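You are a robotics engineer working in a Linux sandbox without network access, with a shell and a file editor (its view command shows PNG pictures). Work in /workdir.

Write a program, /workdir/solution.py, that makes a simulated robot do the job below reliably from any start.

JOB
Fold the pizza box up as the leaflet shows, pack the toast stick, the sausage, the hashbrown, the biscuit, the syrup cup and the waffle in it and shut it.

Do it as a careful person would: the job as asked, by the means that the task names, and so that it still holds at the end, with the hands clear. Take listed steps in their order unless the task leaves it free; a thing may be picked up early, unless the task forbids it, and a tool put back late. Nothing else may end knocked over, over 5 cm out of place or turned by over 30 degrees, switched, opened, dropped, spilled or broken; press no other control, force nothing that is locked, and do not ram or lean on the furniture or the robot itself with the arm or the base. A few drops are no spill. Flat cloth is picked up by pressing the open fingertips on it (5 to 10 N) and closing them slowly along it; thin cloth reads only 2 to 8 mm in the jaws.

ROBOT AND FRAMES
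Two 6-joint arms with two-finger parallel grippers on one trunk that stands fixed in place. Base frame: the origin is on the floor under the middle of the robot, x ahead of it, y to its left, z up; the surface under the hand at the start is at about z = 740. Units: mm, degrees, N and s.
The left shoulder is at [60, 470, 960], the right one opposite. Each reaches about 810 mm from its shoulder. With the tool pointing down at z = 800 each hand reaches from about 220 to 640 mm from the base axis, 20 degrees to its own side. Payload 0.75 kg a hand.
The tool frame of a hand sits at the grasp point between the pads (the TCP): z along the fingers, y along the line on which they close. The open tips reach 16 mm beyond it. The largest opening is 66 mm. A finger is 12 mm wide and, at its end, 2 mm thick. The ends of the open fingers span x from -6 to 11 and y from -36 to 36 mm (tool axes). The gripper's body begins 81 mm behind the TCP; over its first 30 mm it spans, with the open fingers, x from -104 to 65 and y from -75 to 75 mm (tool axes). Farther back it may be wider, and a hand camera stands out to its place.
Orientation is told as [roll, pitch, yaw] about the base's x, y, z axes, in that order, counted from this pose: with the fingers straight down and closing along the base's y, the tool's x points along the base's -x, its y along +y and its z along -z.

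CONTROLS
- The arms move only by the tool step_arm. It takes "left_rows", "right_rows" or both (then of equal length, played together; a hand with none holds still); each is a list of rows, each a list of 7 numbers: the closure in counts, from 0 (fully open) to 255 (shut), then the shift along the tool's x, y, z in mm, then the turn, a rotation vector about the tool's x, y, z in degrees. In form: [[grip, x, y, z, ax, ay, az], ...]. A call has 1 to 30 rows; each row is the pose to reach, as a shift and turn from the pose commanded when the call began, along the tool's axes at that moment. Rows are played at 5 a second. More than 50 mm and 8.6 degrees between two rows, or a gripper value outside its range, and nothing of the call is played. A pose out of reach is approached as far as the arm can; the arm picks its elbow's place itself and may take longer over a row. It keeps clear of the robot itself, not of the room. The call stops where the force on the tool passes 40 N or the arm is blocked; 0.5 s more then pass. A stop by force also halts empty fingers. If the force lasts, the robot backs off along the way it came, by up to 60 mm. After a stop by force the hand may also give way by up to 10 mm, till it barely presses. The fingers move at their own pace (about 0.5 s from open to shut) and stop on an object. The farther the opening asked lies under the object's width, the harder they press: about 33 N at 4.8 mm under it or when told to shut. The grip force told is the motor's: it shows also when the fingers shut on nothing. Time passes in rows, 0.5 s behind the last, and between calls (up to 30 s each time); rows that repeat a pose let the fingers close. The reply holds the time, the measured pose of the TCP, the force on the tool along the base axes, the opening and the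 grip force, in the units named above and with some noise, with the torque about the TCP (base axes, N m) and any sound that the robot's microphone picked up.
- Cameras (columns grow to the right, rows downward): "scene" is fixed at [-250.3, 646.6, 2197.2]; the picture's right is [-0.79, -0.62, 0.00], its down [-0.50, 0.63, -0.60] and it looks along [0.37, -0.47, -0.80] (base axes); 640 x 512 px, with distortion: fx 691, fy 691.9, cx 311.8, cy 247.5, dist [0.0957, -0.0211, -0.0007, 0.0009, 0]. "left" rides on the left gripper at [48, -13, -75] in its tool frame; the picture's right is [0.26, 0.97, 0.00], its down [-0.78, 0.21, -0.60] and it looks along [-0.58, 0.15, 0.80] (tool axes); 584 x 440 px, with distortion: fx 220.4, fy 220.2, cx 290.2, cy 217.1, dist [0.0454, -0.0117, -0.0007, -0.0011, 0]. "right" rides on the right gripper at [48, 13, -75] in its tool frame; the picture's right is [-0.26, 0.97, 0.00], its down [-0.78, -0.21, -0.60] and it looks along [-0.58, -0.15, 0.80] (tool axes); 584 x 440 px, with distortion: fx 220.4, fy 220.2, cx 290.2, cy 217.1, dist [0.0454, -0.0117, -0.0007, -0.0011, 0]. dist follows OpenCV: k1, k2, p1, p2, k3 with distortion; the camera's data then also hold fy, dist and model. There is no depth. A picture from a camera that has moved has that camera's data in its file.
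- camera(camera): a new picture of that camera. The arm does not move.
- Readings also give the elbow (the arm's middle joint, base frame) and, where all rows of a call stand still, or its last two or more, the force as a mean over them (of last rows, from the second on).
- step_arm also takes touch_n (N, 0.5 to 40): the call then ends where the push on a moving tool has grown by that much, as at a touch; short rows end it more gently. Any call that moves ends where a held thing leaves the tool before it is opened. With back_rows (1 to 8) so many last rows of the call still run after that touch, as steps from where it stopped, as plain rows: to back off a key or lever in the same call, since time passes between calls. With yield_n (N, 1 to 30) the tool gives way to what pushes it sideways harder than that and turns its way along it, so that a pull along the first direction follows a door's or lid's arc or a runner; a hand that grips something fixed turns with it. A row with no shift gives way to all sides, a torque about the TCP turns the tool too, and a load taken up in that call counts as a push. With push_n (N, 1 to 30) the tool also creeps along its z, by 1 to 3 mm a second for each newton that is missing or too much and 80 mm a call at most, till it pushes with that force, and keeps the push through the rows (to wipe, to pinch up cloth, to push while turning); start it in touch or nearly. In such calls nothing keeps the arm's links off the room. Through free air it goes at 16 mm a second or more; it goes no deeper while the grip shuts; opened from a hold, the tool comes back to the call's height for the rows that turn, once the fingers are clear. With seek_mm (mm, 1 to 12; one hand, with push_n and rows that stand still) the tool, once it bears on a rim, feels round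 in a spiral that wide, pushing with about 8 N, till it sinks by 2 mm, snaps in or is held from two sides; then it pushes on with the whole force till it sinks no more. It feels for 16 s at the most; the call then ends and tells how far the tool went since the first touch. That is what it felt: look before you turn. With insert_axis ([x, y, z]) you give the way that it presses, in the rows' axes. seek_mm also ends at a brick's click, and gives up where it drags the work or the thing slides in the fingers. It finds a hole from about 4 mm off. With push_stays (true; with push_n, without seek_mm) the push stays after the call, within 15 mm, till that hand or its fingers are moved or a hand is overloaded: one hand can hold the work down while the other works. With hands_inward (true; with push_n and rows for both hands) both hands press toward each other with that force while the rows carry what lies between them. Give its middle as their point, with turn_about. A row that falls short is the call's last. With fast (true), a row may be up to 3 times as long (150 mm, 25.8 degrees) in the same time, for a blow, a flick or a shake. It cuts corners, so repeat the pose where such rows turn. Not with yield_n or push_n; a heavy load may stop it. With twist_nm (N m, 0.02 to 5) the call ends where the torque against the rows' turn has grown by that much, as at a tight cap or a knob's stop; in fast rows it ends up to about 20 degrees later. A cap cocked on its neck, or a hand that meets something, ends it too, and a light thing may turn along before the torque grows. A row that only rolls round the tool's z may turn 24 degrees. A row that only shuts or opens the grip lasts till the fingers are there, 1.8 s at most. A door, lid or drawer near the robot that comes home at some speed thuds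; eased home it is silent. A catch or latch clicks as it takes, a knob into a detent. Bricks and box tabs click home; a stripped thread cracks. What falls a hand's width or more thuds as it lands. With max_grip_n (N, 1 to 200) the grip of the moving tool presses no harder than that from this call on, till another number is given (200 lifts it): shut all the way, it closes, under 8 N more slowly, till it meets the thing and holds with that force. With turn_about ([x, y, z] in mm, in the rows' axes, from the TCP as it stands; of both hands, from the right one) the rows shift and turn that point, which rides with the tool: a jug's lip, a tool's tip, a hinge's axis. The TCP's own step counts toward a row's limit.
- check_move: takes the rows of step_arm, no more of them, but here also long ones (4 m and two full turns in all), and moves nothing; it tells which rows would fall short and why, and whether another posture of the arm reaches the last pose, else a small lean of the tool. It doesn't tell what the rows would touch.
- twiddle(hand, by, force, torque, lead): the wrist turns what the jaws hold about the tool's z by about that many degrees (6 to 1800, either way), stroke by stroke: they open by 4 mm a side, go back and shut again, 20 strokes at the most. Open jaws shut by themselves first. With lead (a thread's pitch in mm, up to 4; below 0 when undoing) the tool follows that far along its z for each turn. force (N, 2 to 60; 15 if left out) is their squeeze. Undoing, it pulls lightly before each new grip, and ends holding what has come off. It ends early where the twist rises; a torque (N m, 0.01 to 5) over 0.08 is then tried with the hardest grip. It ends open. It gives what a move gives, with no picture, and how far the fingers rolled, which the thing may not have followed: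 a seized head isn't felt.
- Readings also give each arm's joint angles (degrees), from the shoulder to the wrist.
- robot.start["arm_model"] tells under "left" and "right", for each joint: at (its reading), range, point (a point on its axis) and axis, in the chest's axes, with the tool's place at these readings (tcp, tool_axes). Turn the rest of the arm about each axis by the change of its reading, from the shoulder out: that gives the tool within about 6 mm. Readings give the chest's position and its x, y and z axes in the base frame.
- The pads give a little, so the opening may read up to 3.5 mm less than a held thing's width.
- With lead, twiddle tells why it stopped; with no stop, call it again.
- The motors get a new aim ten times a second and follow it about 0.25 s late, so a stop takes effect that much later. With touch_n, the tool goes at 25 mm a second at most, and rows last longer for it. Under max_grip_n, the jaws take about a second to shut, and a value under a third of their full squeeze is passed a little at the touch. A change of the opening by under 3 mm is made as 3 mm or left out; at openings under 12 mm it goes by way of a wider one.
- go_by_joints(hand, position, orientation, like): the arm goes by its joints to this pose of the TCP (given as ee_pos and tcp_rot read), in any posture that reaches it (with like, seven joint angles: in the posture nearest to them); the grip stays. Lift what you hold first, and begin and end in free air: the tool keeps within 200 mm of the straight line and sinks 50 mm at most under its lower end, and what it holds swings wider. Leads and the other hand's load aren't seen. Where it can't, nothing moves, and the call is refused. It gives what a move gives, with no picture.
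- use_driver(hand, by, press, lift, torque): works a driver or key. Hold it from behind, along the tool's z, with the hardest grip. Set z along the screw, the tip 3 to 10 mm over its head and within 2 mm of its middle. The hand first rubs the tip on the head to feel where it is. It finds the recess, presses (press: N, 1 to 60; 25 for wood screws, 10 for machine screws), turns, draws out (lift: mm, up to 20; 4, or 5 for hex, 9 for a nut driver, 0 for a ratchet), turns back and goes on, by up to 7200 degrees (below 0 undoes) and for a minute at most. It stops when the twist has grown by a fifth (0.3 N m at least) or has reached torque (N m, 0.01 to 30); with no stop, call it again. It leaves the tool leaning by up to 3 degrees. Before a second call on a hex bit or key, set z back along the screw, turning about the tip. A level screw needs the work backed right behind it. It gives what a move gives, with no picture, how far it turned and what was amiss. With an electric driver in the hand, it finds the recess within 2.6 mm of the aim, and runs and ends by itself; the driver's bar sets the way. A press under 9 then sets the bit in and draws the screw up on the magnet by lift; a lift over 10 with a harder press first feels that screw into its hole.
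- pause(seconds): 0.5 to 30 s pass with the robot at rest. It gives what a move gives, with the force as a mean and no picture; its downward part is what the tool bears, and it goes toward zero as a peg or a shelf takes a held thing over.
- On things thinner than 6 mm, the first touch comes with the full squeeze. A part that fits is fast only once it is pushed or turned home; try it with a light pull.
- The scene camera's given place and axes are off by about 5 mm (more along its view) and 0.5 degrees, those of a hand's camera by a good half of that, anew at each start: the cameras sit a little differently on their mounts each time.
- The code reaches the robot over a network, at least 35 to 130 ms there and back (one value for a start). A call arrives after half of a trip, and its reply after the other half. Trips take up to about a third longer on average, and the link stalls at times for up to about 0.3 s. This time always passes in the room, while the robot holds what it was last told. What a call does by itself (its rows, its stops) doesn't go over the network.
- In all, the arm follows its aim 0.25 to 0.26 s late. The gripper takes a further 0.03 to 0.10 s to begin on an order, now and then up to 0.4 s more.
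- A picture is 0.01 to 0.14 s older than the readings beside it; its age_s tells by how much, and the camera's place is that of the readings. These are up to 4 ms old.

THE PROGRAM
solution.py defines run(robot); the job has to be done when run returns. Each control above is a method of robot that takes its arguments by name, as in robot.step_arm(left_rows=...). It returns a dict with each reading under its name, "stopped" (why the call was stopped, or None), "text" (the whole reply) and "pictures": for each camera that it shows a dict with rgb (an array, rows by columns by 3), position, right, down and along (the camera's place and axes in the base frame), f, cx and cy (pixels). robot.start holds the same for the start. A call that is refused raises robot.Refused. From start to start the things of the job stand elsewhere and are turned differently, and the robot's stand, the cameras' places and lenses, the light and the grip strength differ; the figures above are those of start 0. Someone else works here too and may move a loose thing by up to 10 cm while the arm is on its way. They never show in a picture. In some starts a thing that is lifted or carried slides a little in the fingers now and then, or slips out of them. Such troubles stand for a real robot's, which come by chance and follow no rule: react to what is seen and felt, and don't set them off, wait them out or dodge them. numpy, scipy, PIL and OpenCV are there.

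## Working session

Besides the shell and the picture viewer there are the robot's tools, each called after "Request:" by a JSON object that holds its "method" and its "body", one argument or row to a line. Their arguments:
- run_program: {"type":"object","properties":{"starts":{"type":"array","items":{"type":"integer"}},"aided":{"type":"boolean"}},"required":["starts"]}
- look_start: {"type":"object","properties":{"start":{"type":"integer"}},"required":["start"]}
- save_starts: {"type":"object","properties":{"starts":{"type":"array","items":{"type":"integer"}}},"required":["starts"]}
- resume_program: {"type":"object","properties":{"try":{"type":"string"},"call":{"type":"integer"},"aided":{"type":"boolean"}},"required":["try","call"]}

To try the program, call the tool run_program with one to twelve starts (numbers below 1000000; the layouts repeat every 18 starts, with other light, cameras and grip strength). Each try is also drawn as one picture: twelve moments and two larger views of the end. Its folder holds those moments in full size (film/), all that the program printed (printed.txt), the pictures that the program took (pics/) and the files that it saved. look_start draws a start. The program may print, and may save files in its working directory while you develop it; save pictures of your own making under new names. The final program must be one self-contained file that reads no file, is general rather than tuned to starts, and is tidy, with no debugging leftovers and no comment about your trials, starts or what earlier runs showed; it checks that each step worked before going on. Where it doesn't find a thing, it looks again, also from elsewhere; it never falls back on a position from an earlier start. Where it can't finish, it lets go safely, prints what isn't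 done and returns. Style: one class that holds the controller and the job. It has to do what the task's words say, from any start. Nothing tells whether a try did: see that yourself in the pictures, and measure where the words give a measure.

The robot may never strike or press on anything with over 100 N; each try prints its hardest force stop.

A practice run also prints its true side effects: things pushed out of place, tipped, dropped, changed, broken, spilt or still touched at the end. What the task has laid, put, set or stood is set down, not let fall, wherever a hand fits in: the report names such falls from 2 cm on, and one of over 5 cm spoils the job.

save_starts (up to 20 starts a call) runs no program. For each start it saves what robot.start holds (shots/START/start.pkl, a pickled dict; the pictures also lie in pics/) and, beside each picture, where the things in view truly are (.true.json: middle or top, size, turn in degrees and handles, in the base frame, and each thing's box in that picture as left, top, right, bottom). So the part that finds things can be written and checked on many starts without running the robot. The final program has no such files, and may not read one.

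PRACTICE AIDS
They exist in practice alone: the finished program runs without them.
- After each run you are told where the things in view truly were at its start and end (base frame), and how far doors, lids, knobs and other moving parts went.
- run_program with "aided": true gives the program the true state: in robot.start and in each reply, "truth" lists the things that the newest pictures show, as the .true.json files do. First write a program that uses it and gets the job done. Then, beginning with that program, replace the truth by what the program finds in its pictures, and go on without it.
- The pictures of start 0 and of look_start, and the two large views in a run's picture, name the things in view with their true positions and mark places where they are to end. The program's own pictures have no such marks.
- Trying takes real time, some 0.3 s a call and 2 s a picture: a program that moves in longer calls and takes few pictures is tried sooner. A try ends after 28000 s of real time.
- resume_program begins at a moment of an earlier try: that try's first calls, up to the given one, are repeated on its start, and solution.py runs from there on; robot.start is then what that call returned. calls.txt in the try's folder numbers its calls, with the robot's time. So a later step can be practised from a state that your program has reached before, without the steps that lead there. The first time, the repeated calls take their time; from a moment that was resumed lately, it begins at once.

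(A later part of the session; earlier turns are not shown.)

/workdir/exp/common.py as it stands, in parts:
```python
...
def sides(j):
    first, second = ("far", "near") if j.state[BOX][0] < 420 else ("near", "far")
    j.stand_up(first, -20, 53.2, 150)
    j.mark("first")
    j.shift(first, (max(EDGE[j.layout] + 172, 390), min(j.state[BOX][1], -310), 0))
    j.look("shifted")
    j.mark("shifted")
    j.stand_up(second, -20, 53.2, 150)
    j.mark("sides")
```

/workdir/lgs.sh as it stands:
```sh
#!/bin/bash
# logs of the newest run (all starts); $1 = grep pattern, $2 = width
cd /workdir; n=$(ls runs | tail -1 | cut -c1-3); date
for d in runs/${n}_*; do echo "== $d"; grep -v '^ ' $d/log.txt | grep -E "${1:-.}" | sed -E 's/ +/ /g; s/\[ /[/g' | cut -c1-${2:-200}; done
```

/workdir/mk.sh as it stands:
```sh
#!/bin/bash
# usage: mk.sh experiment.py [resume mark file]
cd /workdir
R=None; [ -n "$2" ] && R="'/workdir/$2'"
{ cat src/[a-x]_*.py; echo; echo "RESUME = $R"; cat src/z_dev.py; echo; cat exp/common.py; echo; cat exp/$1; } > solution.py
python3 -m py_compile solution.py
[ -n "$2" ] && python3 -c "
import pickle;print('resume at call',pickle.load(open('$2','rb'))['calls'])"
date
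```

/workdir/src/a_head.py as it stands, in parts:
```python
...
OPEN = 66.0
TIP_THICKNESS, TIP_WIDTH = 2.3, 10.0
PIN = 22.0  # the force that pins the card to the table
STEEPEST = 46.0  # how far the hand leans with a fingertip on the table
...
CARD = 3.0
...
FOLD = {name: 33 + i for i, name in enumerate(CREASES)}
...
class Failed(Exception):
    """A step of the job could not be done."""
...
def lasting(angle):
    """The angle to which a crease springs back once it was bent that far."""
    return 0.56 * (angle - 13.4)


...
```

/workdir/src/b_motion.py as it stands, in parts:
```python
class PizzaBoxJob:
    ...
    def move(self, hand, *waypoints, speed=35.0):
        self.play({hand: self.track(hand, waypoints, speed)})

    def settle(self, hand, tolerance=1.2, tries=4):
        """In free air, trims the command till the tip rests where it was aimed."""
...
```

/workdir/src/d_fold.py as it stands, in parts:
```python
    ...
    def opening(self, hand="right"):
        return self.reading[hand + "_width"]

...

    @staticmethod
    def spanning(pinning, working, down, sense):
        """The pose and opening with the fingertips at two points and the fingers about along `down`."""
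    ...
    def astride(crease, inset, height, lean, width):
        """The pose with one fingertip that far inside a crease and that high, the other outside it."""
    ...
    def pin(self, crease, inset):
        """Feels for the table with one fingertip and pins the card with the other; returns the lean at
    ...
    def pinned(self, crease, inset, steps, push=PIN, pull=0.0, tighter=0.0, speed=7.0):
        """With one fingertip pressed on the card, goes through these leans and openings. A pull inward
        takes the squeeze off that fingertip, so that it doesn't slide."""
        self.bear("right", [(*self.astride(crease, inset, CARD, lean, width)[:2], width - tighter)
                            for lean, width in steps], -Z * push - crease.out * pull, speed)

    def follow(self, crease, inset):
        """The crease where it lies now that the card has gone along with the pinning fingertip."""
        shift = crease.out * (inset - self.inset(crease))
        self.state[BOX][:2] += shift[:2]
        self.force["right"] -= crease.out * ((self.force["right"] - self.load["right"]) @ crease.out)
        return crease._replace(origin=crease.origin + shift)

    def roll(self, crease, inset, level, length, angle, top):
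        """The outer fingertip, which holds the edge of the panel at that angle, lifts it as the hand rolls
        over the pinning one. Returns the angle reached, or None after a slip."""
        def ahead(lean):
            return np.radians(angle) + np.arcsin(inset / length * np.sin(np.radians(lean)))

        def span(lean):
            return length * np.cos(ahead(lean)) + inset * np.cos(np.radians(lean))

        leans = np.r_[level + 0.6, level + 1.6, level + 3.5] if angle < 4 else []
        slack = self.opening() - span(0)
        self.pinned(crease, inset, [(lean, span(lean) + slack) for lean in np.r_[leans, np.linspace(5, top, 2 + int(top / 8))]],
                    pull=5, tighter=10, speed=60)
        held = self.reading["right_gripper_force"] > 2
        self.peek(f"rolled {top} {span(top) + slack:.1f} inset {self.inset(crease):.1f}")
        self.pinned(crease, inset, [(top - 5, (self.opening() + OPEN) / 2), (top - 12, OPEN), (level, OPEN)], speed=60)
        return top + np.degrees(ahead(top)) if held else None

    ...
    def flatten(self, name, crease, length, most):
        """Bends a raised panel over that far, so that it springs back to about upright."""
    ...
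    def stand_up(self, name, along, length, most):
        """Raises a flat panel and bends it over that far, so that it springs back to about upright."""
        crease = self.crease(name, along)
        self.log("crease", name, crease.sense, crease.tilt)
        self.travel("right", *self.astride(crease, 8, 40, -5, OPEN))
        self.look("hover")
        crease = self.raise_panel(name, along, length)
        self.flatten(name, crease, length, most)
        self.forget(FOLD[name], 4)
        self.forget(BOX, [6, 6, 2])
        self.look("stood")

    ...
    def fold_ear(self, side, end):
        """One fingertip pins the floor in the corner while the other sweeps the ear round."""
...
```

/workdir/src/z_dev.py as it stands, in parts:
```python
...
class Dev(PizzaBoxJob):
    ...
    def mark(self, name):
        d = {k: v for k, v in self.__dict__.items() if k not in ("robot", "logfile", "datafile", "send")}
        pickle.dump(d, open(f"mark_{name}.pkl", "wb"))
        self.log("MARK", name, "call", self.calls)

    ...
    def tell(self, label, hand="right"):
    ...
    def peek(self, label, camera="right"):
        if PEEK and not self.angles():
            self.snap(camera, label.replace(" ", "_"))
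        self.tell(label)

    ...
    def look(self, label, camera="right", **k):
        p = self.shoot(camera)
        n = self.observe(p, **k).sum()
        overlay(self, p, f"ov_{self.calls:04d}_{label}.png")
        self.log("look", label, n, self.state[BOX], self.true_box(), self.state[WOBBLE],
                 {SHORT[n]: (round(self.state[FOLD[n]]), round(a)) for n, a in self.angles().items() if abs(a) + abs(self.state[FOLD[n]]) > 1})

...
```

Request:
{"method": "run_program", "body": {
  "starts": [1,12,8],
  "aided": true
}}

```text
start 1: the program ran to its end; ended at 74 s after 41 calls; force stops 1, the hardest at 40 N; side effects: go box is still touched; go box left side is still touched; picture: runs/027_start1/film.png
truly, at the start (base frame, mm): pizza box middle [410.0, -128.0, 741.0], turned 153.0 degrees; toast stick middle [383.0, 187.0, 762.0], turned 5.0 degrees; pizza box inside top [410.0, -129.0, 743.0], turned 153.0 degrees; sausage middle [370.0, 247.0, 762.0], turned 0.0 degrees; hashbrown middle [331.0, 325.0, 760.0], turned 91.0 degrees; biscuit middle [421.0, 329.0, 764.0], turned 3.0 degrees; syrup cup middle [326.0, 420.0, 763.0], turned 3.0 degrees; waffle middle [416.0, 416.0, 760.0], turned 6.0 degrees; pizza box right front ear middle [360.0, 42.0, 741.0], turned to -0.0 degrees (shut 90.0, open 0.0); pizza box right side middle [301.0, -71.0, 741.0], turned to 0.0 degrees (shut 90.0, open 0.0); pizza box front wall middle [469.0, -14.0, 741.0], turned to -0.0 degrees (shut 90.0, open 0.0); pizza box wall top middle [483.0, 13.0, 741.0], turned to -0.0 degrees (shut 90.0, open 0.0); serving board middle [377.0, 302.0, 746.0], turned 3.0 degrees; pizza box right back ear middle [243.0, -185.0, 741.0], turned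 to 0.0 degrees (shut 90.0, open 0.0); pizza box inner wall middle [496.0, 39.0, 741.0], turned to 0.0 degrees (shut 90.0, open 0.0); pizza box back wall middle [351.0, -242.0, 741.0], turned to -0.0 degrees (shut 90.0, open 0.0)
truly, at the end (base frame, mm): pizza box middle [400.0, -127.0, 741.0], turned 152.0 degrees; toast stick middle [383.0, 187.0, 762.0], turned 5.0 degrees; pizza box inside top [399.0, -128.0, 743.0], turned 152.0 degrees; sausage middle [370.0, 247.0, 762.0], turned 0.0 degrees; hashbrown middle [331.0, 325.0, 760.0], turned 91.0 degrees; biscuit middle [421.0, 329.0, 764.0], turned 3.0 degrees; syrup cup middle [326.0, 420.0, 763.0], turned 3.0 degrees; waffle middle [416.0, 416.0, 760.0], turned 6.0 degrees; pizza box left side middle [482.0, -170.0, 768.0], turned to 99.1 degrees (shut 90.0, open 0.0); pizza box left back ear middle [422.0, -283.0, 768.0], turned to -0.1 degrees (shut 90.0, open 0.0); pizza box back wall middle [340.0, -240.0, 741.0], turned to 0.0 degrees (shut 90.0, open 0.0); pizza box left front ear middle [542.0, -57.0, 768.0], turned to -0.1 degrees (shut 90.0, open 0.0); pizza box front wall middle [460.0, -13.0, 742.0], turned to 0.2 degrees (shut 90.0, open 0.0); pizza box wall top middle [474.0, 13.0, 742.0], turned to -0.0 degrees (shut 90.0, open 0.0); pizza box right side middle [291.0, -69.0, 742.0], turned to 0.2 degrees (shut 90.0, open 0.0); pizza box inner wall middle [488.0, 39.0, 742.0], turned to -0.0 degrees (shut 90.0, open 0.0)
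truly, parts that move: pizza box right front ear turns from 90 (shut) to 0 (open) degrees: -0 at the start, -0 to -0 on the way, -0 at the end; pizza box right side turns from 90 (shut) to 0 (open) degrees: 0 at the start, 0 to 0.2 on the way, 0.2 at the end; pizza box front wall turns from 90 (shut) to 0 (open) degrees: -0 at the start, -0 to 0.4 on the way, 0.2 at the end; pizza box wall top turns from 90 (shut) to 0 (open) degrees: -0 at the start, -0 to -0 on the way, -0 at the end; pizza box right back ear turns from 90 (shut) to 0 (open) degrees: 0 at the start, 0 to 0 on the way, 0 at the end; pizza box inner wall turns from 90 (shut) to 0 (open) degrees: 0 at the start, 0 to 0 on the way, -0 at the end; pizza box back wall turns from 90 (shut) to 0 (open) degrees: -0 at the start, -0 to 0.2 on the way, 0 at the end; pizza box lid flap turns from 90 (shut) to 0 (open) degrees: 0 at the start, 0 to 0 on the way, 0 at the end
on the tool passed its limit at 40 N (the readings are from after the stop); the commanded pose is now the measured one

start 12: the program ran to its end; ended at 75 s after 41 calls; force stops 0; side effects: go box is still touched; picture: runs/027_start12/film.png
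truly, at the start (base frame, mm): pizza box middle [543.0, -251.0, 741.0], turned -175.0 degrees; toast stick middle [453.0, 91.0, 762.0], turned -35.0 degrees; pizza box inside top [543.0, -253.0, 743.0], turned -175.0 degrees; sausage middle [481.0, 145.0, 762.0], turned -40.0 degrees; hashbrown middle [501.0, 230.0, 760.0], turned 51.0 degrees; biscuit middle [573.0, 176.0, 764.0], turned -37.0 degrees; syrup cup middle [558.0, 306.0, 763.0], turned -37.0 degrees; waffle middle [625.0, 246.0, 760.0], turned -34.0 degrees; pizza box right front ear middle [410.0, -134.0, 741.0], turned to -0.0 degrees (shut 90.0, open 0.0); serving board middle [522.0, 183.0, 746.0], turned -37.0 degrees; pizza box inner wall middle [528.0, -64.0, 741.0], turned to -0.0 degrees (shut 90.0, open 0.0); pizza box wall top middle [531.0, -94.0, 741.0], turned to -0.0 degrees (shut 90.0, open 0.0); pizza box front wall middle [533.0, -123.0, 741.0], turned to -0.0 degrees (shut 90.0, open 0.0); pizza box right side middle [420.0, -261.0, 741.0], turned to 0.0 degrees (shut 90.0, open 0.0); pizza box left front ear middle [656.0, -114.0, 741.0], turned to -0.0 degrees (shut 90.0, open 0.0); pizza box right back ear middle [431.0, -388.0, 741.0], turned to 0.0 degrees (shut 90.0, open 0.0)
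truly, at the end (base frame, mm): pizza box middle [552.0, -250.0, 741.0], turned -176.0 degrees; toast stick middle [453.0, 91.0, 762.0], turned -35.0 degrees; pizza box inside top [552.0, -252.0, 743.0], turned -176.0 degrees; sausage middle [481.0, 145.0, 762.0], turned -40.0 degrees; hashbrown middle [501.0, 230.0, 760.0], turned 51.0 degrees; biscuit middle [573.0, 176.0, 764.0], turned -37.0 degrees; syrup cup middle [558.0, 306.0, 763.0], turned -37.0 degrees; waffle middle [625.0, 246.0, 760.0], turned -34.0 degrees; pizza box right side middle [445.0, -257.0, 766.0], turned to 67.2 degrees (shut 90.0, open 0.0); pizza box right back ear middle [454.0, -385.0, 766.0], turned to 0.1 degrees (shut 90.0, open 0.0); pizza box back wall middle [560.0, -378.0, 741.0], turned to 0.1 degrees (shut 90.0, open 0.0); pizza box right front ear middle [436.0, -130.0, 766.0], turned to -0.3 degrees (shut 90.0, open 0.0); pizza box front wall middle [543.0, -122.0, 742.0], turned to 0.2 degrees (shut 90.0, open 0.0); pizza box wall top middle [541.0, -92.0, 742.0], turned to -0.1 degrees (shut 90.0, open 0.0); pizza box left side middle [674.0, -242.0, 742.0], turned to 0.0 degrees (shut 90.0, open 0.0); pizza box inner wall middle [539.0, -63.0, 742.0], turned to -0.1 degrees (shut 90.0, open 0.0)
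truly, parts that move: pizza box right front ear turns from 90 (shut) to 0 (open) degrees: -0 at the start, -0.3 to -0 on the way, -0.3 at the end; pizza box inner wall turns from 90 (shut) to 0 (open) degrees: -0 at the start, -0.1 to -0 on the way, -0.1 at the end; pizza box wall top turns from 90 (shut) to 0 (open) degrees: -0 at the start, -0.1 to -0 on the way, -0.1 at the end; pizza box front wall turns from 90 (shut) to 0 (open) degrees: -0 at the start, -0 to 1 on the way, 0.2 at the end; pizza box right side turns from 90 (shut) to 0 (open) degrees: 0 at the start, 0 to 130.3 on the way, 67.2 at the end; pizza box left front ear turns from 90 (shut) to 0 (open) degrees: -0 at the start, -0 to -0 on the way, -0 at the end; pizza box right back ear turns from 90 (shut) to 0 (open) degrees: 0 at the start, 0 to 0.1 on the way, 0.1 at the end; pizza box right lid wing turns from 90 (shut) to 0 (open) degrees: 0 at the start, 0 to 0.1 on the way, 0.1 at the end
ailed(f"the {hand} hand can't reach {np.round(tip)}")
<run_path>.Failed: the right hand can't reach [ 484. -274.  758.]

start 8: the program ran to its end; ended at 107 s after 61 calls; force stops 1, the hardest at 40 N; side effects: go box is still touched; go box right side is still touched; picture: runs/027_start8/film.png
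truly, at the start (base frame, mm): pizza box middle [347.0, -325.0, 741.0], turned -166.0 degrees; toast stick middle [320.0, -27.0, 762.0], turned -24.0 degrees; pizza box inside top [347.0, -327.0, 743.0], turned -166.0 degrees; sausage middle [338.0, 32.0, 762.0], turned -29.0 degrees; hashbrown middle [342.0, 119.0, 760.0], turned 62.0 degrees; biscuit middle [423.0, 79.0, 764.0], turned -26.0 degrees; syrup cup middle [384.0, 204.0, 763.0], turned -26.0 degrees; waffle middle [461.0, 157.0, 760.0], turned -23.0 degrees; serving board middle [371.0, 76.0, 746.0], turned -26.0 degrees; pizza box wall top middle [309.0, -172.0, 741.0], turned to -0.0 degrees (shut 90.0, open 0.0); pizza box front wall middle [316.0, -201.0, 741.0], turned to -0.0 degrees (shut 90.0, open 0.0); pizza box inner wall middle [302.0, -143.0, 741.0], turned to 0.0 degrees (shut 90.0, open 0.0); pizza box right front ear middle [197.0, -231.0, 741.0], turned to -0.0 degrees (shut 90.0, open 0.0); pizza box left front ear middle [436.0, -172.0, 741.0], turned to -0.0 degrees (shut 90.0, open 0.0); pizza box right side middle [227.0, -355.0, 741.0], turned to 0.0 degrees (shut 90.0, open 0.0); pizza box left side middle [466.0, -296.0, 741.0], turned to 0.0 degrees (shut 90.0, open 0.0)
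truly, at the end (base frame, mm): pizza box middle [394.0, -330.0, 741.0], turned -179.0 degrees; toast stick middle [320.0, -27.0, 762.0], turned -24.0 degrees; pizza box inside top [394.0, -332.0, 743.0], turned -179.0 degrees; sausage middle [338.0, 32.0, 762.0], turned -29.0 degrees; hashbrown middle [342.0, 119.0, 760.0], turned 62.0 degrees; biscuit middle [423.0, 79.0, 764.0], turned -26.0 degrees; syrup cup middle [384.0, 204.0, 763.0], turned -26.0 degrees; waffle middle [461.0, 157.0, 760.0], turned -23.0 degrees; pizza box right side middle [287.0, -331.0, 766.0], turned to 65.6 degrees (shut 90.0, open 0.0); pizza box right back ear middle [288.0, -459.0, 766.0], turned to 0.1 degrees (shut 90.0, open 0.0); pizza box right front ear middle [285.0, -204.0, 766.0], turned to 0.6 degrees (shut 90.0, open 0.0); pizza box back wall middle [396.0, -458.0, 742.0], turned to 0.1 degrees (shut 90.0, open 0.0); pizza box front wall middle [392.0, -202.0, 742.0], turned to 0.1 degrees (shut 90.0, open 0.0); pizza box wall top middle [392.0, -172.0, 742.0], turned to -0.0 degrees (shut 90.0, open 0.0); pizza box left side middle [498.0, -328.0, 767.0], turned to 72.7 degrees (shut 90.0, open 0.0); pizza box inner wall middle [392.0, -142.0, 742.0], turned to -0.0 degrees (shut 90.0, open 0.0)
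truly, parts that move: pizza box wall top turns from 90 (shut) to 0 (open) degrees: -0 at the start, -0 to -0 on the way, -0 at the end; pizza box front wall turns from 90 (shut) to 0 (open) degrees: -0 at the start, -0 to 0.3 on the way, 0.1 at the end; pizza box inner wall turns from 90 (shut) to 0 (open) degrees: 0 at the start, 0 to 0 on the way, -0 at the end; pizza box right front ear turns from 90 (shut) to 0 (open) degrees: -0 at the start, -0 to 0.6 on the way, 0.6 at the end; pizza box left front ear turns from 90 (shut) to 0 (open) degrees: -0 at the start, -7.2 to -0 on the way, -0.8 at the end; pizza box right side turns from 90 (shut) to 0 (open) degrees: 0 at the start, 0 to 65.7 on the way, 65.6 at the end; pizza box left side turns from 90 (shut) to 0 (open) degrees: 0 at the start, 0 to 140.3 on the way, 72.7 at the end; pizza box right lid wing turns from 90 (shut) to 0 (open) degrees: 0 at the start, 0 to 0 on the way, 0 at the end
on the tool passed its limit at 40 N (the readings are from after the stop); the commanded pose is now the measured one
```

```bash
cd /workdir; ./lgs.sh . 190 | grep -v -E 'obs|MARK|array'
```

```text
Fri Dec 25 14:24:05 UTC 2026
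== runs/027_start1
[4 6s] blank 0.8975501 304 [417. -137.8 -26.8] [410. -128. -27.]
[15 26s] crease far -1 0
[17 30s] look hover 84 [404.1 -129.6 -27.3] [410. -128. -27.] [0.1 -0.1 -0.1 -0. 0. 0.1] {}
[20 35s] table 0.14 card 2.80 tip [120.6 -21.2 2.7] err [-0.1 -1.2 -0.3] w 65.7 gf 0.1 F [1. 1.1 15.3] box (410, -128, 741, -27, 0) 
[21 36s] pinch 61.9 at 0 inset 8.7 tip [118.3 -21.1 1.3] err [-0.4 -1.1 -0.6] w 61.1 gf 9.2 F [2.6 1.5 23.6] box (410, -128, 741, -27, 0) 
[22 38s] rolled 25 60.2 inset 9.0 tip [110.1 -21. 13.9] err [-4.9 -1. -2.8] w 49.8 gf 0.1 F [-0.2 -0.5 16.8] box (411, -128, 741, -27, 0) far=4
[24 42s] pinch 61.8 at 5 inset 8.7 tip [118.2 -21.2 1.5] err [-0.5 -1.2 -0.4] w 60.7 gf 8.7 F [2.8 0.7 19.3] box (410, -128, 741, -27, 0) far=4
[25 44s] rolled 46.0 57.1 inset 4.1 tip [109.5 -21.8 22.4] err [2. -1.8 -2.8] w 49.2 gf 4.9 F [3.6 2.2 19.8] box (406, -127, 741, -28, 0) far=52
[27 48s] pinch 57.6 at 25 inset 8.0 tip [114.8 -22. 1.3] err [-1.7 -2. -0.6] w 52.8 gf 0.0 F [0.5 -0.1 24.2] box (406, -127, 741, -28, 0) far=22
[28 50s] rolled 46.0 47.1 inset 9.4 tip [102.7 -21.5 20.5] err [-1.4 -1.5 -1.1] w 44.6 gf 7.1 F [-1.1 -5.1 25.5] box (406, -127, 741, -28, 0) far=70
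[30 54s] pinch 52.6 at 36 inset 8.2 tip [109.8 -22. 1.5] err [-4.3 -2. -0.5] w 42.9 gf 1.4 F [-1.3 -3.5 27.2] box (407, -128, 741, -28, 0) far=34
[31 57s] NOTE ['stopped in row 8 (right hand): the held thing left the tool; the commanded pose is now the measured one']
[32 58s] closed inset 10.4 tip [89.9 -23.4 2.6] err [-3.7 -3.4 -0.1] w 7.6 gf 2.6 F [1.7 -0.2 18.3] box (405, -128, 741, -28, 0) far=76
[33 59s] shut inset 9.6 tip [88.1 -22.9 2.7] err [-1.2 -2.9 -0.2] w 2.3 gf 22.8 F [0.7 0.1 11.1] box (405, -128, 741, -28, 0) far=84
[34 62s] leant tip [94.2 -22.7 4.7] err [-1.9 -2.7 -0.9] w 2.3 gf 23.2 F [-1.5 -1.4 10.7] box (405, -128, 741, -28, 0) far=128
[36 66s] raised tip [112.2 -22. 7.5] err [-1.3 -2. -1.2] w 39.6 gf 0.0 F [-0.6 -1.1 0.1] box (404, -128, 741, -28, 0) far=66
[38 69s] pin 2 46.2 45.7 tip [83.6 -21.4 2.7] err [0.3 -1.4 -0.3] w 65.7 gf 0.6 F [-1.7 -2.1 17.7] box (404, -128, 741, -28, 0) far=66
[39 72s] swept tip [67.9 -21.1 12.2] err [7.7 -1.1 0.7] w 23.1 gf 6.8 F [3.7 1.6 17.9] box (404, -128, 741, -28, 0) FBE=-7 far=140 FFE=-7
[40 73s] NOTE ['stops so far: 1, the hardest at 40 N', 'stopped in row 4 (right hand): the force on the tool passed its limit at 40 N (the readings are from after the stop); the commanded po
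[41 74s] NOTE ['stops so far: 1, the hardest at 40 N']
[41 74s] Traceback (most recent call last):
<run_path>.Failed: the arm stopped short: stopped in row 4 (right hand): the force on the tool passed its limit at 40 N (the readings are from after the stop); the commanded pose is now the 
== runs/027_start12
[4 6s] blank 0.9131729 356 [544.5 -241. 4.2] [543. -251. 5.]
[15 26s] crease near 1 -10
[17 30s] look hover 114 [538.2 -249.4 4.4] [543. -251. 5.] [0.8 0.1 0.3 0.1 -0.1 0.1] {}
[21 36s] table 0.64 card 2.51 tip [-121.6 -20.6 3.2] err [-0.9 -0.6 -0.6] w 65.4 gf 0.1 F [-2.5 -1.5 14.2] box (543, -251, 741, 5, 0) 
[22 37s] pinch 60.8 at 0 inset 6.8 tip [-119.4 -20.9 2. ] err [-0.1 -0.9 -0.8] w 59.5 gf 8.7 F [-1.9 -0.7 13.2] box (543, -251, 741, 5, 0) 
[23 40s] rolled 25 58.7 inset 7.8 tip [-114.9 -20.3 15.2] err [0.6 -0.3 -1.9] w 57.7 gf 8.7 F [-6.2 -2.7 21.9] box (543, -251, 741, 5, 0) near=30
[25 43s] pinch 60.4 at 8 inset 7.0 tip [-118.8 -20.8 1.7] err [0.3 -0.8 -1.1] w 58.6 gf 8.2 F [-3.8 -1.1 22.8] box (543, -251, 741, 5, 0) near=9
[26 45s] rolled 46.0 55.2 inset 8.4 tip [-106.8 -20.6 22.6] err [1.3 -0.6 -2.5] w 53.6 gf 9.4 F [-3. -1.9 23. ] box (544, -251, 741, 4, 0) near=63
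[28 49s] pinch 55.9 at 26 inset 6.9 tip [-114.4 -21. 1.8] err [2.5 -1. -1.1] w 49.6 gf 8.7 F [-0.7 -0.3 17.5] box (544, -251, 741, 4, 0) near=29
[29 51s] rolled 46.0 44.6 inset 7.7 tip [-100.9 -20.2 16.2] err [3.5 -0.2 -5.1] w 34.1 gf 2.0 F [0.9 -1.2 19. ] box (544, -251, 741, 4, 0) near=95
[31 55s] pinch 55.9 at 26 inset 5.9 tip [-114.4 -20.9 1.8] err [2.5 -0.9 -1.2] w 47.7 gf 2.6 F [3.1 1.7 17.1] box (545, -251, 741, 4, 0) front=1 near=45
[32 58s] rolled 46.0 42.7 inset 6.1 tip [-101. -20.5 13.7] err [2.7 -0.5 -6.9] w 30.1 gf 0.0 F [-0.3 -1. 22.7] box (544, -251, 741, 4, 0) near=102
[34 62s] pinch 55.9 at 26 inset 6.7 tip [-112.3 -20.7 1.7] err [4.6 -0.7 -1.3] w 45.0 gf 2.3 F [3.2 0.7 17.6] box (547, -251, 741, 4, 0) front=1 near=52
[35 65s] closed inset 6.1 tip [-94.6 -20.6 2.4] err [-0.4 -0.6 -1.3] w 8.4 gf 5.9 F [-6. -1.2 27.5] box (547, -251, 741, 4, 0) front=1 near=83
[36 66s] shut inset 5.4 tip [-94.1 -20.4 3. ] err [-3.6 -0.4 -0.8] w 5.9 gf 22.7 F [-7.7 -2.2 17.8] box (547, -251, 741, 4, 0) front=1 near=90
[37 68s] leant tip [-96.1 -19.6 4.1] err [-0. 0.4 -2.2] w 2.2 gf 22.8 F [-1.3 -0.4 7.8] box (549, -250, 741, 4, 0) near=130
[39 72s] raised tip [-112.9 -19.4 8.6] err [0.6 0.6 -0.9] w 40.0 gf 0.1 F [2. 0.7 -0.3] box (551, -250, 741, 4, 0) near=67
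[41 75s] pin 2 46.2 43.2 tip [-85.4 -19.2 3.3] err [-2.1 0.8 -0.6] w 64.2 gf 0.1 F [-4.1 -1.3 19.3] box (552, -250, 741, 4, 0) near=67
[41 75s] Traceback (most recent call last):
<run_path>.Failed: the right hand can't reach [484. -274. 758.]
== runs/027_start8
[4 5s] blank 0.87576157 312 [338.6 -314.4 14. ] [347. -325. 14.]
[15 25s] crease far -1 -18
[17 29s] look hover 95 [345.3 -326.2 13.9] [347. -325. 14.] [-0.3 0. -0.1 -0. -0. -0. ] {}
[21 35s] table 1.69 card 2.64 tip [120.6 -18.8 4.4] err [-0.1 1.2 -0.2] w 65.9 gf 0.1 F [0.6 -0.5 11.1] box (347, -325, 741, 14, 0) 
[22 36s] pinch 62.0 at 0 inset 8.4 tip [118.5 -18.8 3. ] err [-0.2 1.2 -0.4] w 60.7 gf 8.7 F [3.5 1.3 20. ] box (347, -325, 741, 14, 0) 
[23 39s] rolled 25 59.7 inset 10.2 tip [109.7 -18.8 15. ] err [-5.1 1.2 -3. ] w 51.4 gf 0.1 F [-3.7 0.9 23.2] box (346, -325, 741, 14, 0) far=6
[25 42s] pinch 61.9 at 5 inset 8.2 tip [118.2 -17.4 2.8] err [-0.4 2.6 -0.7] w 59.9 gf 8.6 F [4.4 0.9 19.7] box (346, -325, 741, 14, 0) far=6
[26 44s] rolled 46.0 56.2 inset 7.6 tip [106.2 -17.3 22.4] err [-1. 2.7 -3.6] w 49.2 gf 8.3 F [7.6 0.7 16.2] box (341, -327, 741, 14, 0) far=54
[28 48s] pinch 57.6 at 25 inset 8.4 tip [112.8 -16.1 2.6] err [-3.7 3.9 -0.9] w 49.6 gf 6.9 F [-2.1 0.5 25.9] box (340, -327, 741, 14, 0) far=26
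[29 50s] rolled 46.0 43.9 inset 10.4 tip [101.5 -15.4 20. ] err [-1.4 4.6 -1.5] w 43.7 gf 5.6 F [-0.5 -0.8 26.5] box (340, -327, 741, 14, 0) far=73
[31 54s] pinch 52.7 at 36 inset 8.3 tip [109. -14.7 2.7] err [-5. 5.3 -0.9] w 41.8 gf 5.3 F [-3.3 1.3 26.3] box (341, -327, 741, 14, 0) far=35
[32 57s] NOTE ['stopped in row 8 (right hand): the held thing left the tool; the commanded pose is now the measured one']
[33 58s] closed inset 12.5 tip [87.7 -16.3 3.9] err [-5.9 3.7 -0.4] w 7.4 gf 5.8 F [0.6 1.8 22.9] box (337, -329, 741, 14, 0) far=76
[34 60s] shut inset 12.8 tip [87. -16.1 4.1] err [-2.2 3.9 -0.4] w 6.7 gf 3.3 F [1.3 1. 8.7] box (337, -329, 741, 14, 0) far=77
[35 62s] leant tip [95.9 -15.9 6.2] err [-0.2 4.1 -0.5] w 6.7 gf 3.3 F [-2.9 -1. 7.8] box (338, -329, 741, 13, 0) far=124
[37 66s] raised tip [113.3 -18.9 8.9] err [-0.2 1.1 -1.3] w 39.6 gf 0.0 F [0.2 0.1 -0.1] box (336, -330, 741, 14, 0) far=64
[39 69s] pin 2 46.2 46.5 tip [82.9 -19.2 3.9] err [-0.4 0.8 -0.6] w 65.9 gf 0.4 F [0.2 -0. 16.9] box (335, -330, 741, 14, 0) far=64
[40 72s] swept tip [63. -19.6 13.8] err [2.8 0.4 1. ] w 24.4 gf 7.2 F [5.1 -0.6 14.6] box (335, -330, 741, 14, 0) FFE=-7 far=140 FBE=-7
[43 78s] look stood 94 [334.5 -332.7 13.8] [334. -331. 14.] [0. 0.1 -0.2 -0.1 -0. -0. ] {'far': (74, 73), 'FBE': (0, -1)}
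[45 82s] wall held tip [99.3 -31.1 28.5] err [0.3 -1.1 0.5] w 1.9 gf 33.4 F [0.9 -0.2 0.9] box (339, -329, 741, 14, 0) FFE=-1 far=89 FBE=-1
[46 84s] shifted tip [99.3 -31.1 28. ] err [-0.3 -0.2 -1. ] w 1.9 gf 33.0 F [0.7 0.2 -0.2] box (394, -330, 742, 1, 0) FFE=-1 far=89 FBE=-1
[49 87s] look shifted 79 [393.8 -332.1 0.5] [394. -330. 1.] [-0.1 -0. -0.1 -0. -0. 0. ] {'far': (74, 73), 'FBE': (0, -1)}
[49 87s] crease near 1 10
[51 90s] look hover 97 [393. -331.5 0.5] [394. -330. 1.] [0.4 -0.1 -0.1 -0. -0. -0. ] {'far': (73, 73)}
[55 96s] table 1.10 card 2.68 tip [-120.7 -18.5 3.7] err [0. 1.5 -0.2] w 65.9 gf 0.0 F [-2. 0.9 10.1] box (394, -330, 741, 1, 0) far=73
[56 97s] pinch 62.0 at 0 inset 7.4 tip [-119.9 -18.6 2.7] err [-1.2 1.4 -0.1] w 61.8 gf 6.9 F [-4.3 0. 14.8] box (393, -330, 741, 1, 0) far=73
[57 100s] rolled 25 60.8 inset 8.4 tip [-115.2 -18.4 16.8] err [0.1 1.6 -0.9] w 59.6 gf 8.9 F [-8.1 -1. 21.5] box (393, -330, 741, 1, 0) near=32 far=73
[59 104s] pinch 61.6 at 9 inset 8.0 tip [-118.6 -18.2 2.5] err [-0.1 1.8 -0.3] w 60.3 gf 8.8 F [-5.4 0. 19.6] box (393, -330, 741, 1, 0) near=11 far=73
[60 106s] NOTE ['stops so far: 1, the hardest at 40 N', 'stopped in row 9 (right hand): the force on the tool passed its limit at 40 N (the readings are from after the stop); the commanded p
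[61 107s] NOTE ['stops so far: 1, the hardest at 40 N']
[61 107s] Traceback (most recent call last):
<run_path>.Failed: the arm stopped short: stopped in row 9 (right hand): the force on the tool passed its limit at 40 N (the readings are from after the stop); the commanded pose is now the 
```

```bash
cd /workdir; python3 - <<'E'
s=open('src/d_fold.py').read()
a=s.index('    def roll(self'); b=s.index('    @staticmethod\n    def reaching')
new1='''    def roll(self, crease, inset, level, length, top):
        """The outer fingertip, which holds the panel's edge, lifts it as the hand rolls over the pinning one."""
        held = self.opening()
        angle = np.arccos(min((held - inset) / length, 1))

        def span(lean):
            ahead = angle + np.arcsin(inset / length * np.sin(np.radians(lean)))
            return held + length * (np.cos(ahead) - np.cos(angle)) - inset * (1 - np.cos(np.radians(lean)))

        leans = np.r_[level + 0.6, level + 1.6, level + 3.5] if top < STEEPEST else []
        self.pinned(crease, inset, [(lean, span(lean)) for lean in np.r_[leans, np.linspace(5, top, 2 + int(top / 8))]],
                    pull=5, tighter=10, speed=60)
        self.peek(f"rolled {top} {span(top):.1f} inset {self.inset(crease):.1f}")
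        wide = min(held + 6, OPEN)
        self.pinned(crease, inset, [(top - 5, (self.opening() + wide) / 2), (top - 12, wide), (level, wide)], 14, speed=60)

    def raise_panel(self, name, along, length):
        """Rolls a panel up by its edge till the jaws can shut on it, and leans it over."""
        angle = max(self.state[FOLD[name]], 0)
        span = length * np.cos(np.radians(angle))
        inset = min(OPEN - span - 4, 10)
        crease = self.crease(name, along)
        self.move("right", self.astride(crease, inset, 12, -5, OPEN), speed=15)
        self.settle("right")
        level = self.pin(crease, inset)
        inset = self.inset(crease)
        span += inset
        for count in range(6):
            self.squeeze = 9.0
            self.pinned(crease, inset, [(level, span)] * 2, pull=5, tighter=12, speed=60)
            self.tell(f"pinch {span:.1f} inset {self.inset(crease):.1f}")
            flat = count == 0 and angle < 6
            if flat and self.opening() < span - 8:
                raise Failed("the panel's edge isn't between the fingers")
            if self.opening() < 0.84 * length + 2:
                break
            span = self.opening() - (1 if flat else 5)
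            self.roll(crease, inset, level, length, 25 if flat else STEEPEST)
            crease = self.follow(crease, inset)
        else:
            raise Failed("the panel doesn't rise")
        self.squeeze = 16.0
        self.pinned(crease, inset, [(level, self.opening()), (level, inset + 5)], pull=5, tighter=4, speed=4)
        self.tell(f"closed inset {self.inset(crease):.1f}")
        self.squeeze = 200.0
        self.pinned(crease, inset, [(level, CARD)] * 2, 7, tighter=3, speed=60)
        self.tell(f"shut inset {self.inset(crease):.1f}")
        if not 0.8 < self.opening() < 8:
            raise Failed("the jaws don't shut on the panel")
        crease = self.follow(crease, CARD / 2)
        self.pinned(crease, CARD / 2, [(STEEPEST + 1, CARD)], 9, tighter=3)
        self.peek("leant")
        self.pinned(crease, CARD / 2, [(25, 9), (0, 25), (-1, 40)], 10)
        crease = self.follow(crease, CARD / 2)
        self.move("right", self.astride(crease, 3, 9, -1, 40), speed=6)
        self.state[FOLD[name]] = lasting(86 + STEEPEST)
        self.peek("raised")
        return crease

'''
s=s[:a]+new1+s[b:]
s=s.replace('''        self.flatten(name, crease, length, most)
''','''        if most > 140:
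            self.flatten(name, crease, length, most)
        else:
            self.move("right", self.astride(crease, 8, 90, 0, 50), speed=25)
''')
open('src/d_fold.py','w').write(s)
E
sed -i 's/^PIN = 22.0/PIN = 18.0/' src/a_head.py; sed -i 's/53.2, 150/53.2, 135/' exp/common.py
cat > exp/e10.py <<'E'
def experiment(j):
    j.stand_up("near", -20, 53.2, 135)
    j.mark("sides")
    for side, end in (("near", "front"), ("near", "back"), ("far", "back"), ("far", "front")):
        j.fold_ear(side, end)
        j.look("ear")
        j.mark(side + end)
E
./mk.sh e10.py runs/027_start8/mark_shifted.pkl
```

```text
resume at call 49
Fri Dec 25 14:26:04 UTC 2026
```

Request:
{"method": "resume_program", "body": {
  "try": "027_start8",
  "call": 49,
  "aided": true
}}

```text
start 8: the program ran to its end; ended at 136 s after 26 calls; force stops 0; side effects: go box is still touched; go box right side is still touched; picture: runs/028_start8/film.png
truly, at the start (base frame, mm): pizza box middle [347.0, -325.0, 741.0], turned -166.0 degrees; toast stick middle [320.0, -27.0, 762.0], turned -24.0 degrees; pizza box inside top [347.0, -327.0, 743.0], turned -166.0 degrees; sausage middle [338.0, 32.0, 762.0], turned -29.0 degrees; hashbrown middle [342.0, 119.0, 760.0], turned 62.0 degrees; biscuit middle [423.0, 79.0, 764.0], turned -26.0 degrees; syrup cup middle [384.0, 204.0, 763.0], turned -26.0 degrees; waffle middle [461.0, 157.0, 760.0], turned -23.0 degrees; serving board middle [371.0, 76.0, 746.0], turned -26.0 degrees; pizza box wall top middle [309.0, -172.0, 741.0], turned to -0.0 degrees (shut 90.0, open 0.0); pizza box front wall middle [316.0, -201.0, 741.0], turned to -0.0 degrees (shut 90.0, open 0.0); pizza box inner wall middle [302.0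, -143.0, 741.0], turned to 0.0 degrees (shut 90.0, open 0.0); pizza box right front ear middle [197.0, -231.0, 741.0], turned to -0.0 degrees (shut 90.0, open 0.0); pizza box left front ear middle [436.0, -172.0, 741.0], turned to -0.0 degrees (shut 90.0, open 0.0); pizza box right side middle [227.0, -355.0, 741.0], turned to 0.0 degrees (shut 90.0, open 0.0); pizza box left side middle [466.0, -296.0, 741.0], turned to 0.0 degrees (shut 90.0, open 0.0)
truly, at the end (base frame, mm): pizza box middle [401.0, -345.0, 742.0], turned 170.0 degrees; toast stick middle [320.0, -27.0, 762.0], turned -24.0 degrees; pizza box inside top [401.0, -347.0, 743.0], turned 170.0 degrees; sausage middle [338.0, 32.0, 762.0], turned -29.0 degrees; hashbrown middle [342.0, 119.0, 760.0], turned 62.0 degrees; biscuit middle [423.0, 79.0, 764.0], turned -26.0 degrees; syrup cup middle [384.0, 204.0, 763.0], turned -26.0 degrees; waffle middle [461.0, 157.0, 760.0], turned -23.0 degrees; pizza box right front ear middle [314.0, -199.0, 762.0], turned to 0.4 degrees (shut 90.0, open 0.0); pizza box right side middle [290.0, -325.0, 762.0], turned to 51.5 degrees (shut 90.0, open 0.0); pizza box front wall middle [425.0, -219.0, 742.0], turned to 0.2 degrees (shut 90.0, open 0.0); pizza box wall top middle [430.0, -190.0, 742.0], turned to -0.0 degrees (shut 90.0, open 0.0); pizza box inner wall middle [435.0, -161.0, 742.0], turned to -0.0 degrees (shut 90.0, open 0.0); pizza box right back ear middle [267.0, -450.0, 762.0], turned to 0.1 degrees (shut 90.0, open 0.0); pizza box left front ear middle [528.0, -239.0, 767.0], turned to -0.8 degrees (shut 90.0, open 0.0); pizza box left side middle [504.0, -364.0, 767.0], turned to 72.2 degrees (shut 90.0, open 0.0)
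truly, parts that move: pizza box wall top turns from 90 (shut) to 0 (open) degrees: -0 at the start, -0 to -0 on the way, -0 at the end; pizza box front wall turns from 90 (shut) to 0 (open) degrees: -0 at the start, -0 to 0.3 on the way, 0.2 at the end; pizza box inner wall turns from 90 (shut) to 0 (open) degrees: 0 at the start, 0 to 0 on the way, -0 at the end; pizza box right front ear turns from 90 (shut) to 0 (open) degrees: -0 at the start, -1.4 to 0.6 on the way, 0.4 at the end; pizza box left front ear turns from 90 (shut) to 0 (open) degrees: -0 at the start, -7.2 to -0 on the way, -0.8 at the end; pizza box right side turns from 90 (shut) to 0 (open) degrees: 0 at the start, 0 to 131.2 on the way, 51.5 at the end; pizza box left side turns from 90 (shut) to 0 (open) degrees: 0 at the start, 0 to 140.3 on the way, 72.2 at the end; pizza box right lid wing turns from 90 (shut) to 0 (open) degrees: 0 at the start, 0 to 0 on the way, 0 at the end
ailed(f"the {hand} hand can't reach {np.round(tip)}")
<run_path>.Failed: the right hand can't reach [ 321. -251.  744.]
```

```bash
cd /workdir; ./lgs.sh . 220 | grep -v -E 'obs|array'
```

```text
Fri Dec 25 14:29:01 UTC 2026
== runs/028_start8
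[49 87s] crease near 1 10
[51 90s] look hover 97 [393. -331.8 0.5] [394. -330. 1.] [0.4 -0. -0.1 0. -0.1 -0. ] {'far': (73, 73)}
[54 95s] table 1.12 card 2.67 tip [-120.3 -19.1 3.7] err [0.4 0.9 -0.2] w 65.5 gf 0.1 F [-2.5 -0.6 10. ] box (394, -330, 741, 1, 0) far=73
[55 96s] pinch 62.1 inset 8.6 tip [-119.2 -18.9 2.5] err [-0.5 1.1 -0.2] w 62.5 gf 5.5 F [-4.5 -1.1 17.5] box (393, -330, 741, 1, 0) far=73
[56 99s] rolled 25 61.5 inset 9.3 tip [-114.6 -18.6 16.8] err [0.8 1.4 -1. ] w 60.3 gf 7.6 F [-6.9 -0.8 16.9] box (394, -330, 741, 1, 0) near=32 far=73
[58 102s] pinch 61.5 inset 8.5 tip [-118.6 -18.7 2.5] err [-0.4 1.3 -0.3] w 61.4 gf 9.6 F [-7. -0.5 17.2] box (393, -330, 741, 1, 0) near=10 far=73
[59 105s] rolled 46.0 57.2 inset 10.1 tip [-105.8 -18.5 23.3] err [1.6 1.5 -2.5] w 55.1 gf 10.6 F [-5.9 -0.9 15.6] box (394, -330, 741, 1, 0) near=65 far=73
[61 108s] pinch 56.4 inset 7.5 tip [-114. -18.3 2.4] err [1.8 1.7 -0.5] w 50.0 gf 6.0 F [-1.2 0.1 15.8] box (393, -330, 741, 1, 0) near=33 far=73
[62 111s] rolled 46.0 42.9 inset 10.0 tip [-98.1 -18. 15.4] err [4.4 2. -5.3] w 32.6 gf 0.1 F [-2.8 1. 11.5] box (395, -330, 741, 1, 0) near=100 far=72
[64 115s] pinch 45.0 inset 7.9 tip [-106.5 -17.8 2.8] err [3.5 2.2 -0.3] w 35.9 gf 3.3 F [1.5 0.9 11.2] box (395, -330, 741, 1, 0) near=53 far=72
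[65 117s] closed inset 7.9 tip [-94. -17.6 3.4] err [0.5 2.4 -0.2] w 10.7 gf 3.9 F [-7.1 -0.3 24.7] box (395, -330, 741, 1, 0) near=81 far=72
[66 119s] shut inset 3.8 tip [-93.8 -17.7 3.7] err [-4.7 2.3 -0.1] w 2.2 gf 33.2 F [-7.7 -0.1 14.1] box (397, -328, 741, 2, 0) near=90 far=72
[67 121s] leant tip [-94.1 -17.5 4.6] err [1.9 2.5 -1.8] w 2.2 gf 33.0 F [1.5 0.4 9.9] box (397, -328, 741, 2, 0) near=131 far=72
[69 125s] raised tip [-112.3 -19.7 9.4] err [1.2 0.3 -0.1] w 40.3 gf 0.1 F [0.1 1.2 -0.3] box (400, -330, 742, 2, 0) near=68 far=72
[71 128s] look stood 113 [399.8 -331.5 1.7] [400. -330. 2.] [-0. -0. 0.2 -0. -0.1 -0. ] {'near': (67, 68), 'far': (73, 72)}
[71 128s] MARK sides call 71
[73 133s] beside ear tip [-95. 87.7 14.3] err [3.1 2.7 2.3] w 56.6 gf 0.3 F [0.1 0.1 2.2] box (415, -335, 741, -4, 0) NFE=-1 FFE=-1 near=45 far=72
[75 136s] Traceback (most recent call last):
<run_path>.Failed: the right hand can't reach [321. -251. 744.]
[75 136s] MARK end call 75
```

```bash
cd /workdir; cat > v/film.py <<'E'
import sys,glob,cv2,numpy as np
# usage: film.py run-prefix  -> v/a.png from overlays or film frames; args: files substrings
d=sorted(glob.glob('/workdir/runs/'+(sys.argv[1] if sys.argv[1]!='.' else '')+'*'))[-1]
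fs=[]
for k in sys.argv[2:]:
    fs+=sorted(glob.glob(f'{d}/*{k}*.png')+glob.glob(f'{d}/film/*{k}*.png')+glob.glob(f'{d}/pics/*{k}*.png'))
print(fs)
ims=[cv2.resize(cv2.imread(f),(720,545)) for f in fs]
while len(ims)%2 and len(ims)>1: ims.append(ims[0]*0)
cv2.imwrite('/workdir/v/a.png',np.vstack([np.hstack(ims[k:k+2]) for k in range(0,len(ims),2)]))
E
ls runs/028_start8 runs/028_start8/film runs/028_start8/pics
```

```text
runs/028_start8:
calls.txt
data.pkl
film
film.png
log.txt
mark_end.pkl
mark_sides.pkl
ov_0051_hover.png
ov_0071_stood.png
pics
printed.txt
shot0051.pkl
shot0071.pkl
solution.py

runs/028_start8/film:
00_0s.png
01_15s.png
02_29s.png
03_40s.png
04_53s.png
05_65s.png
06_72s.png
07_84s.png
08_96s.png
09_108s.png
10_124s.png
11_136s.png

runs/028_start8/pics:
063_right.json
063_right.png
066_right.json
066_right.png
091_right.json
091_right.png
```

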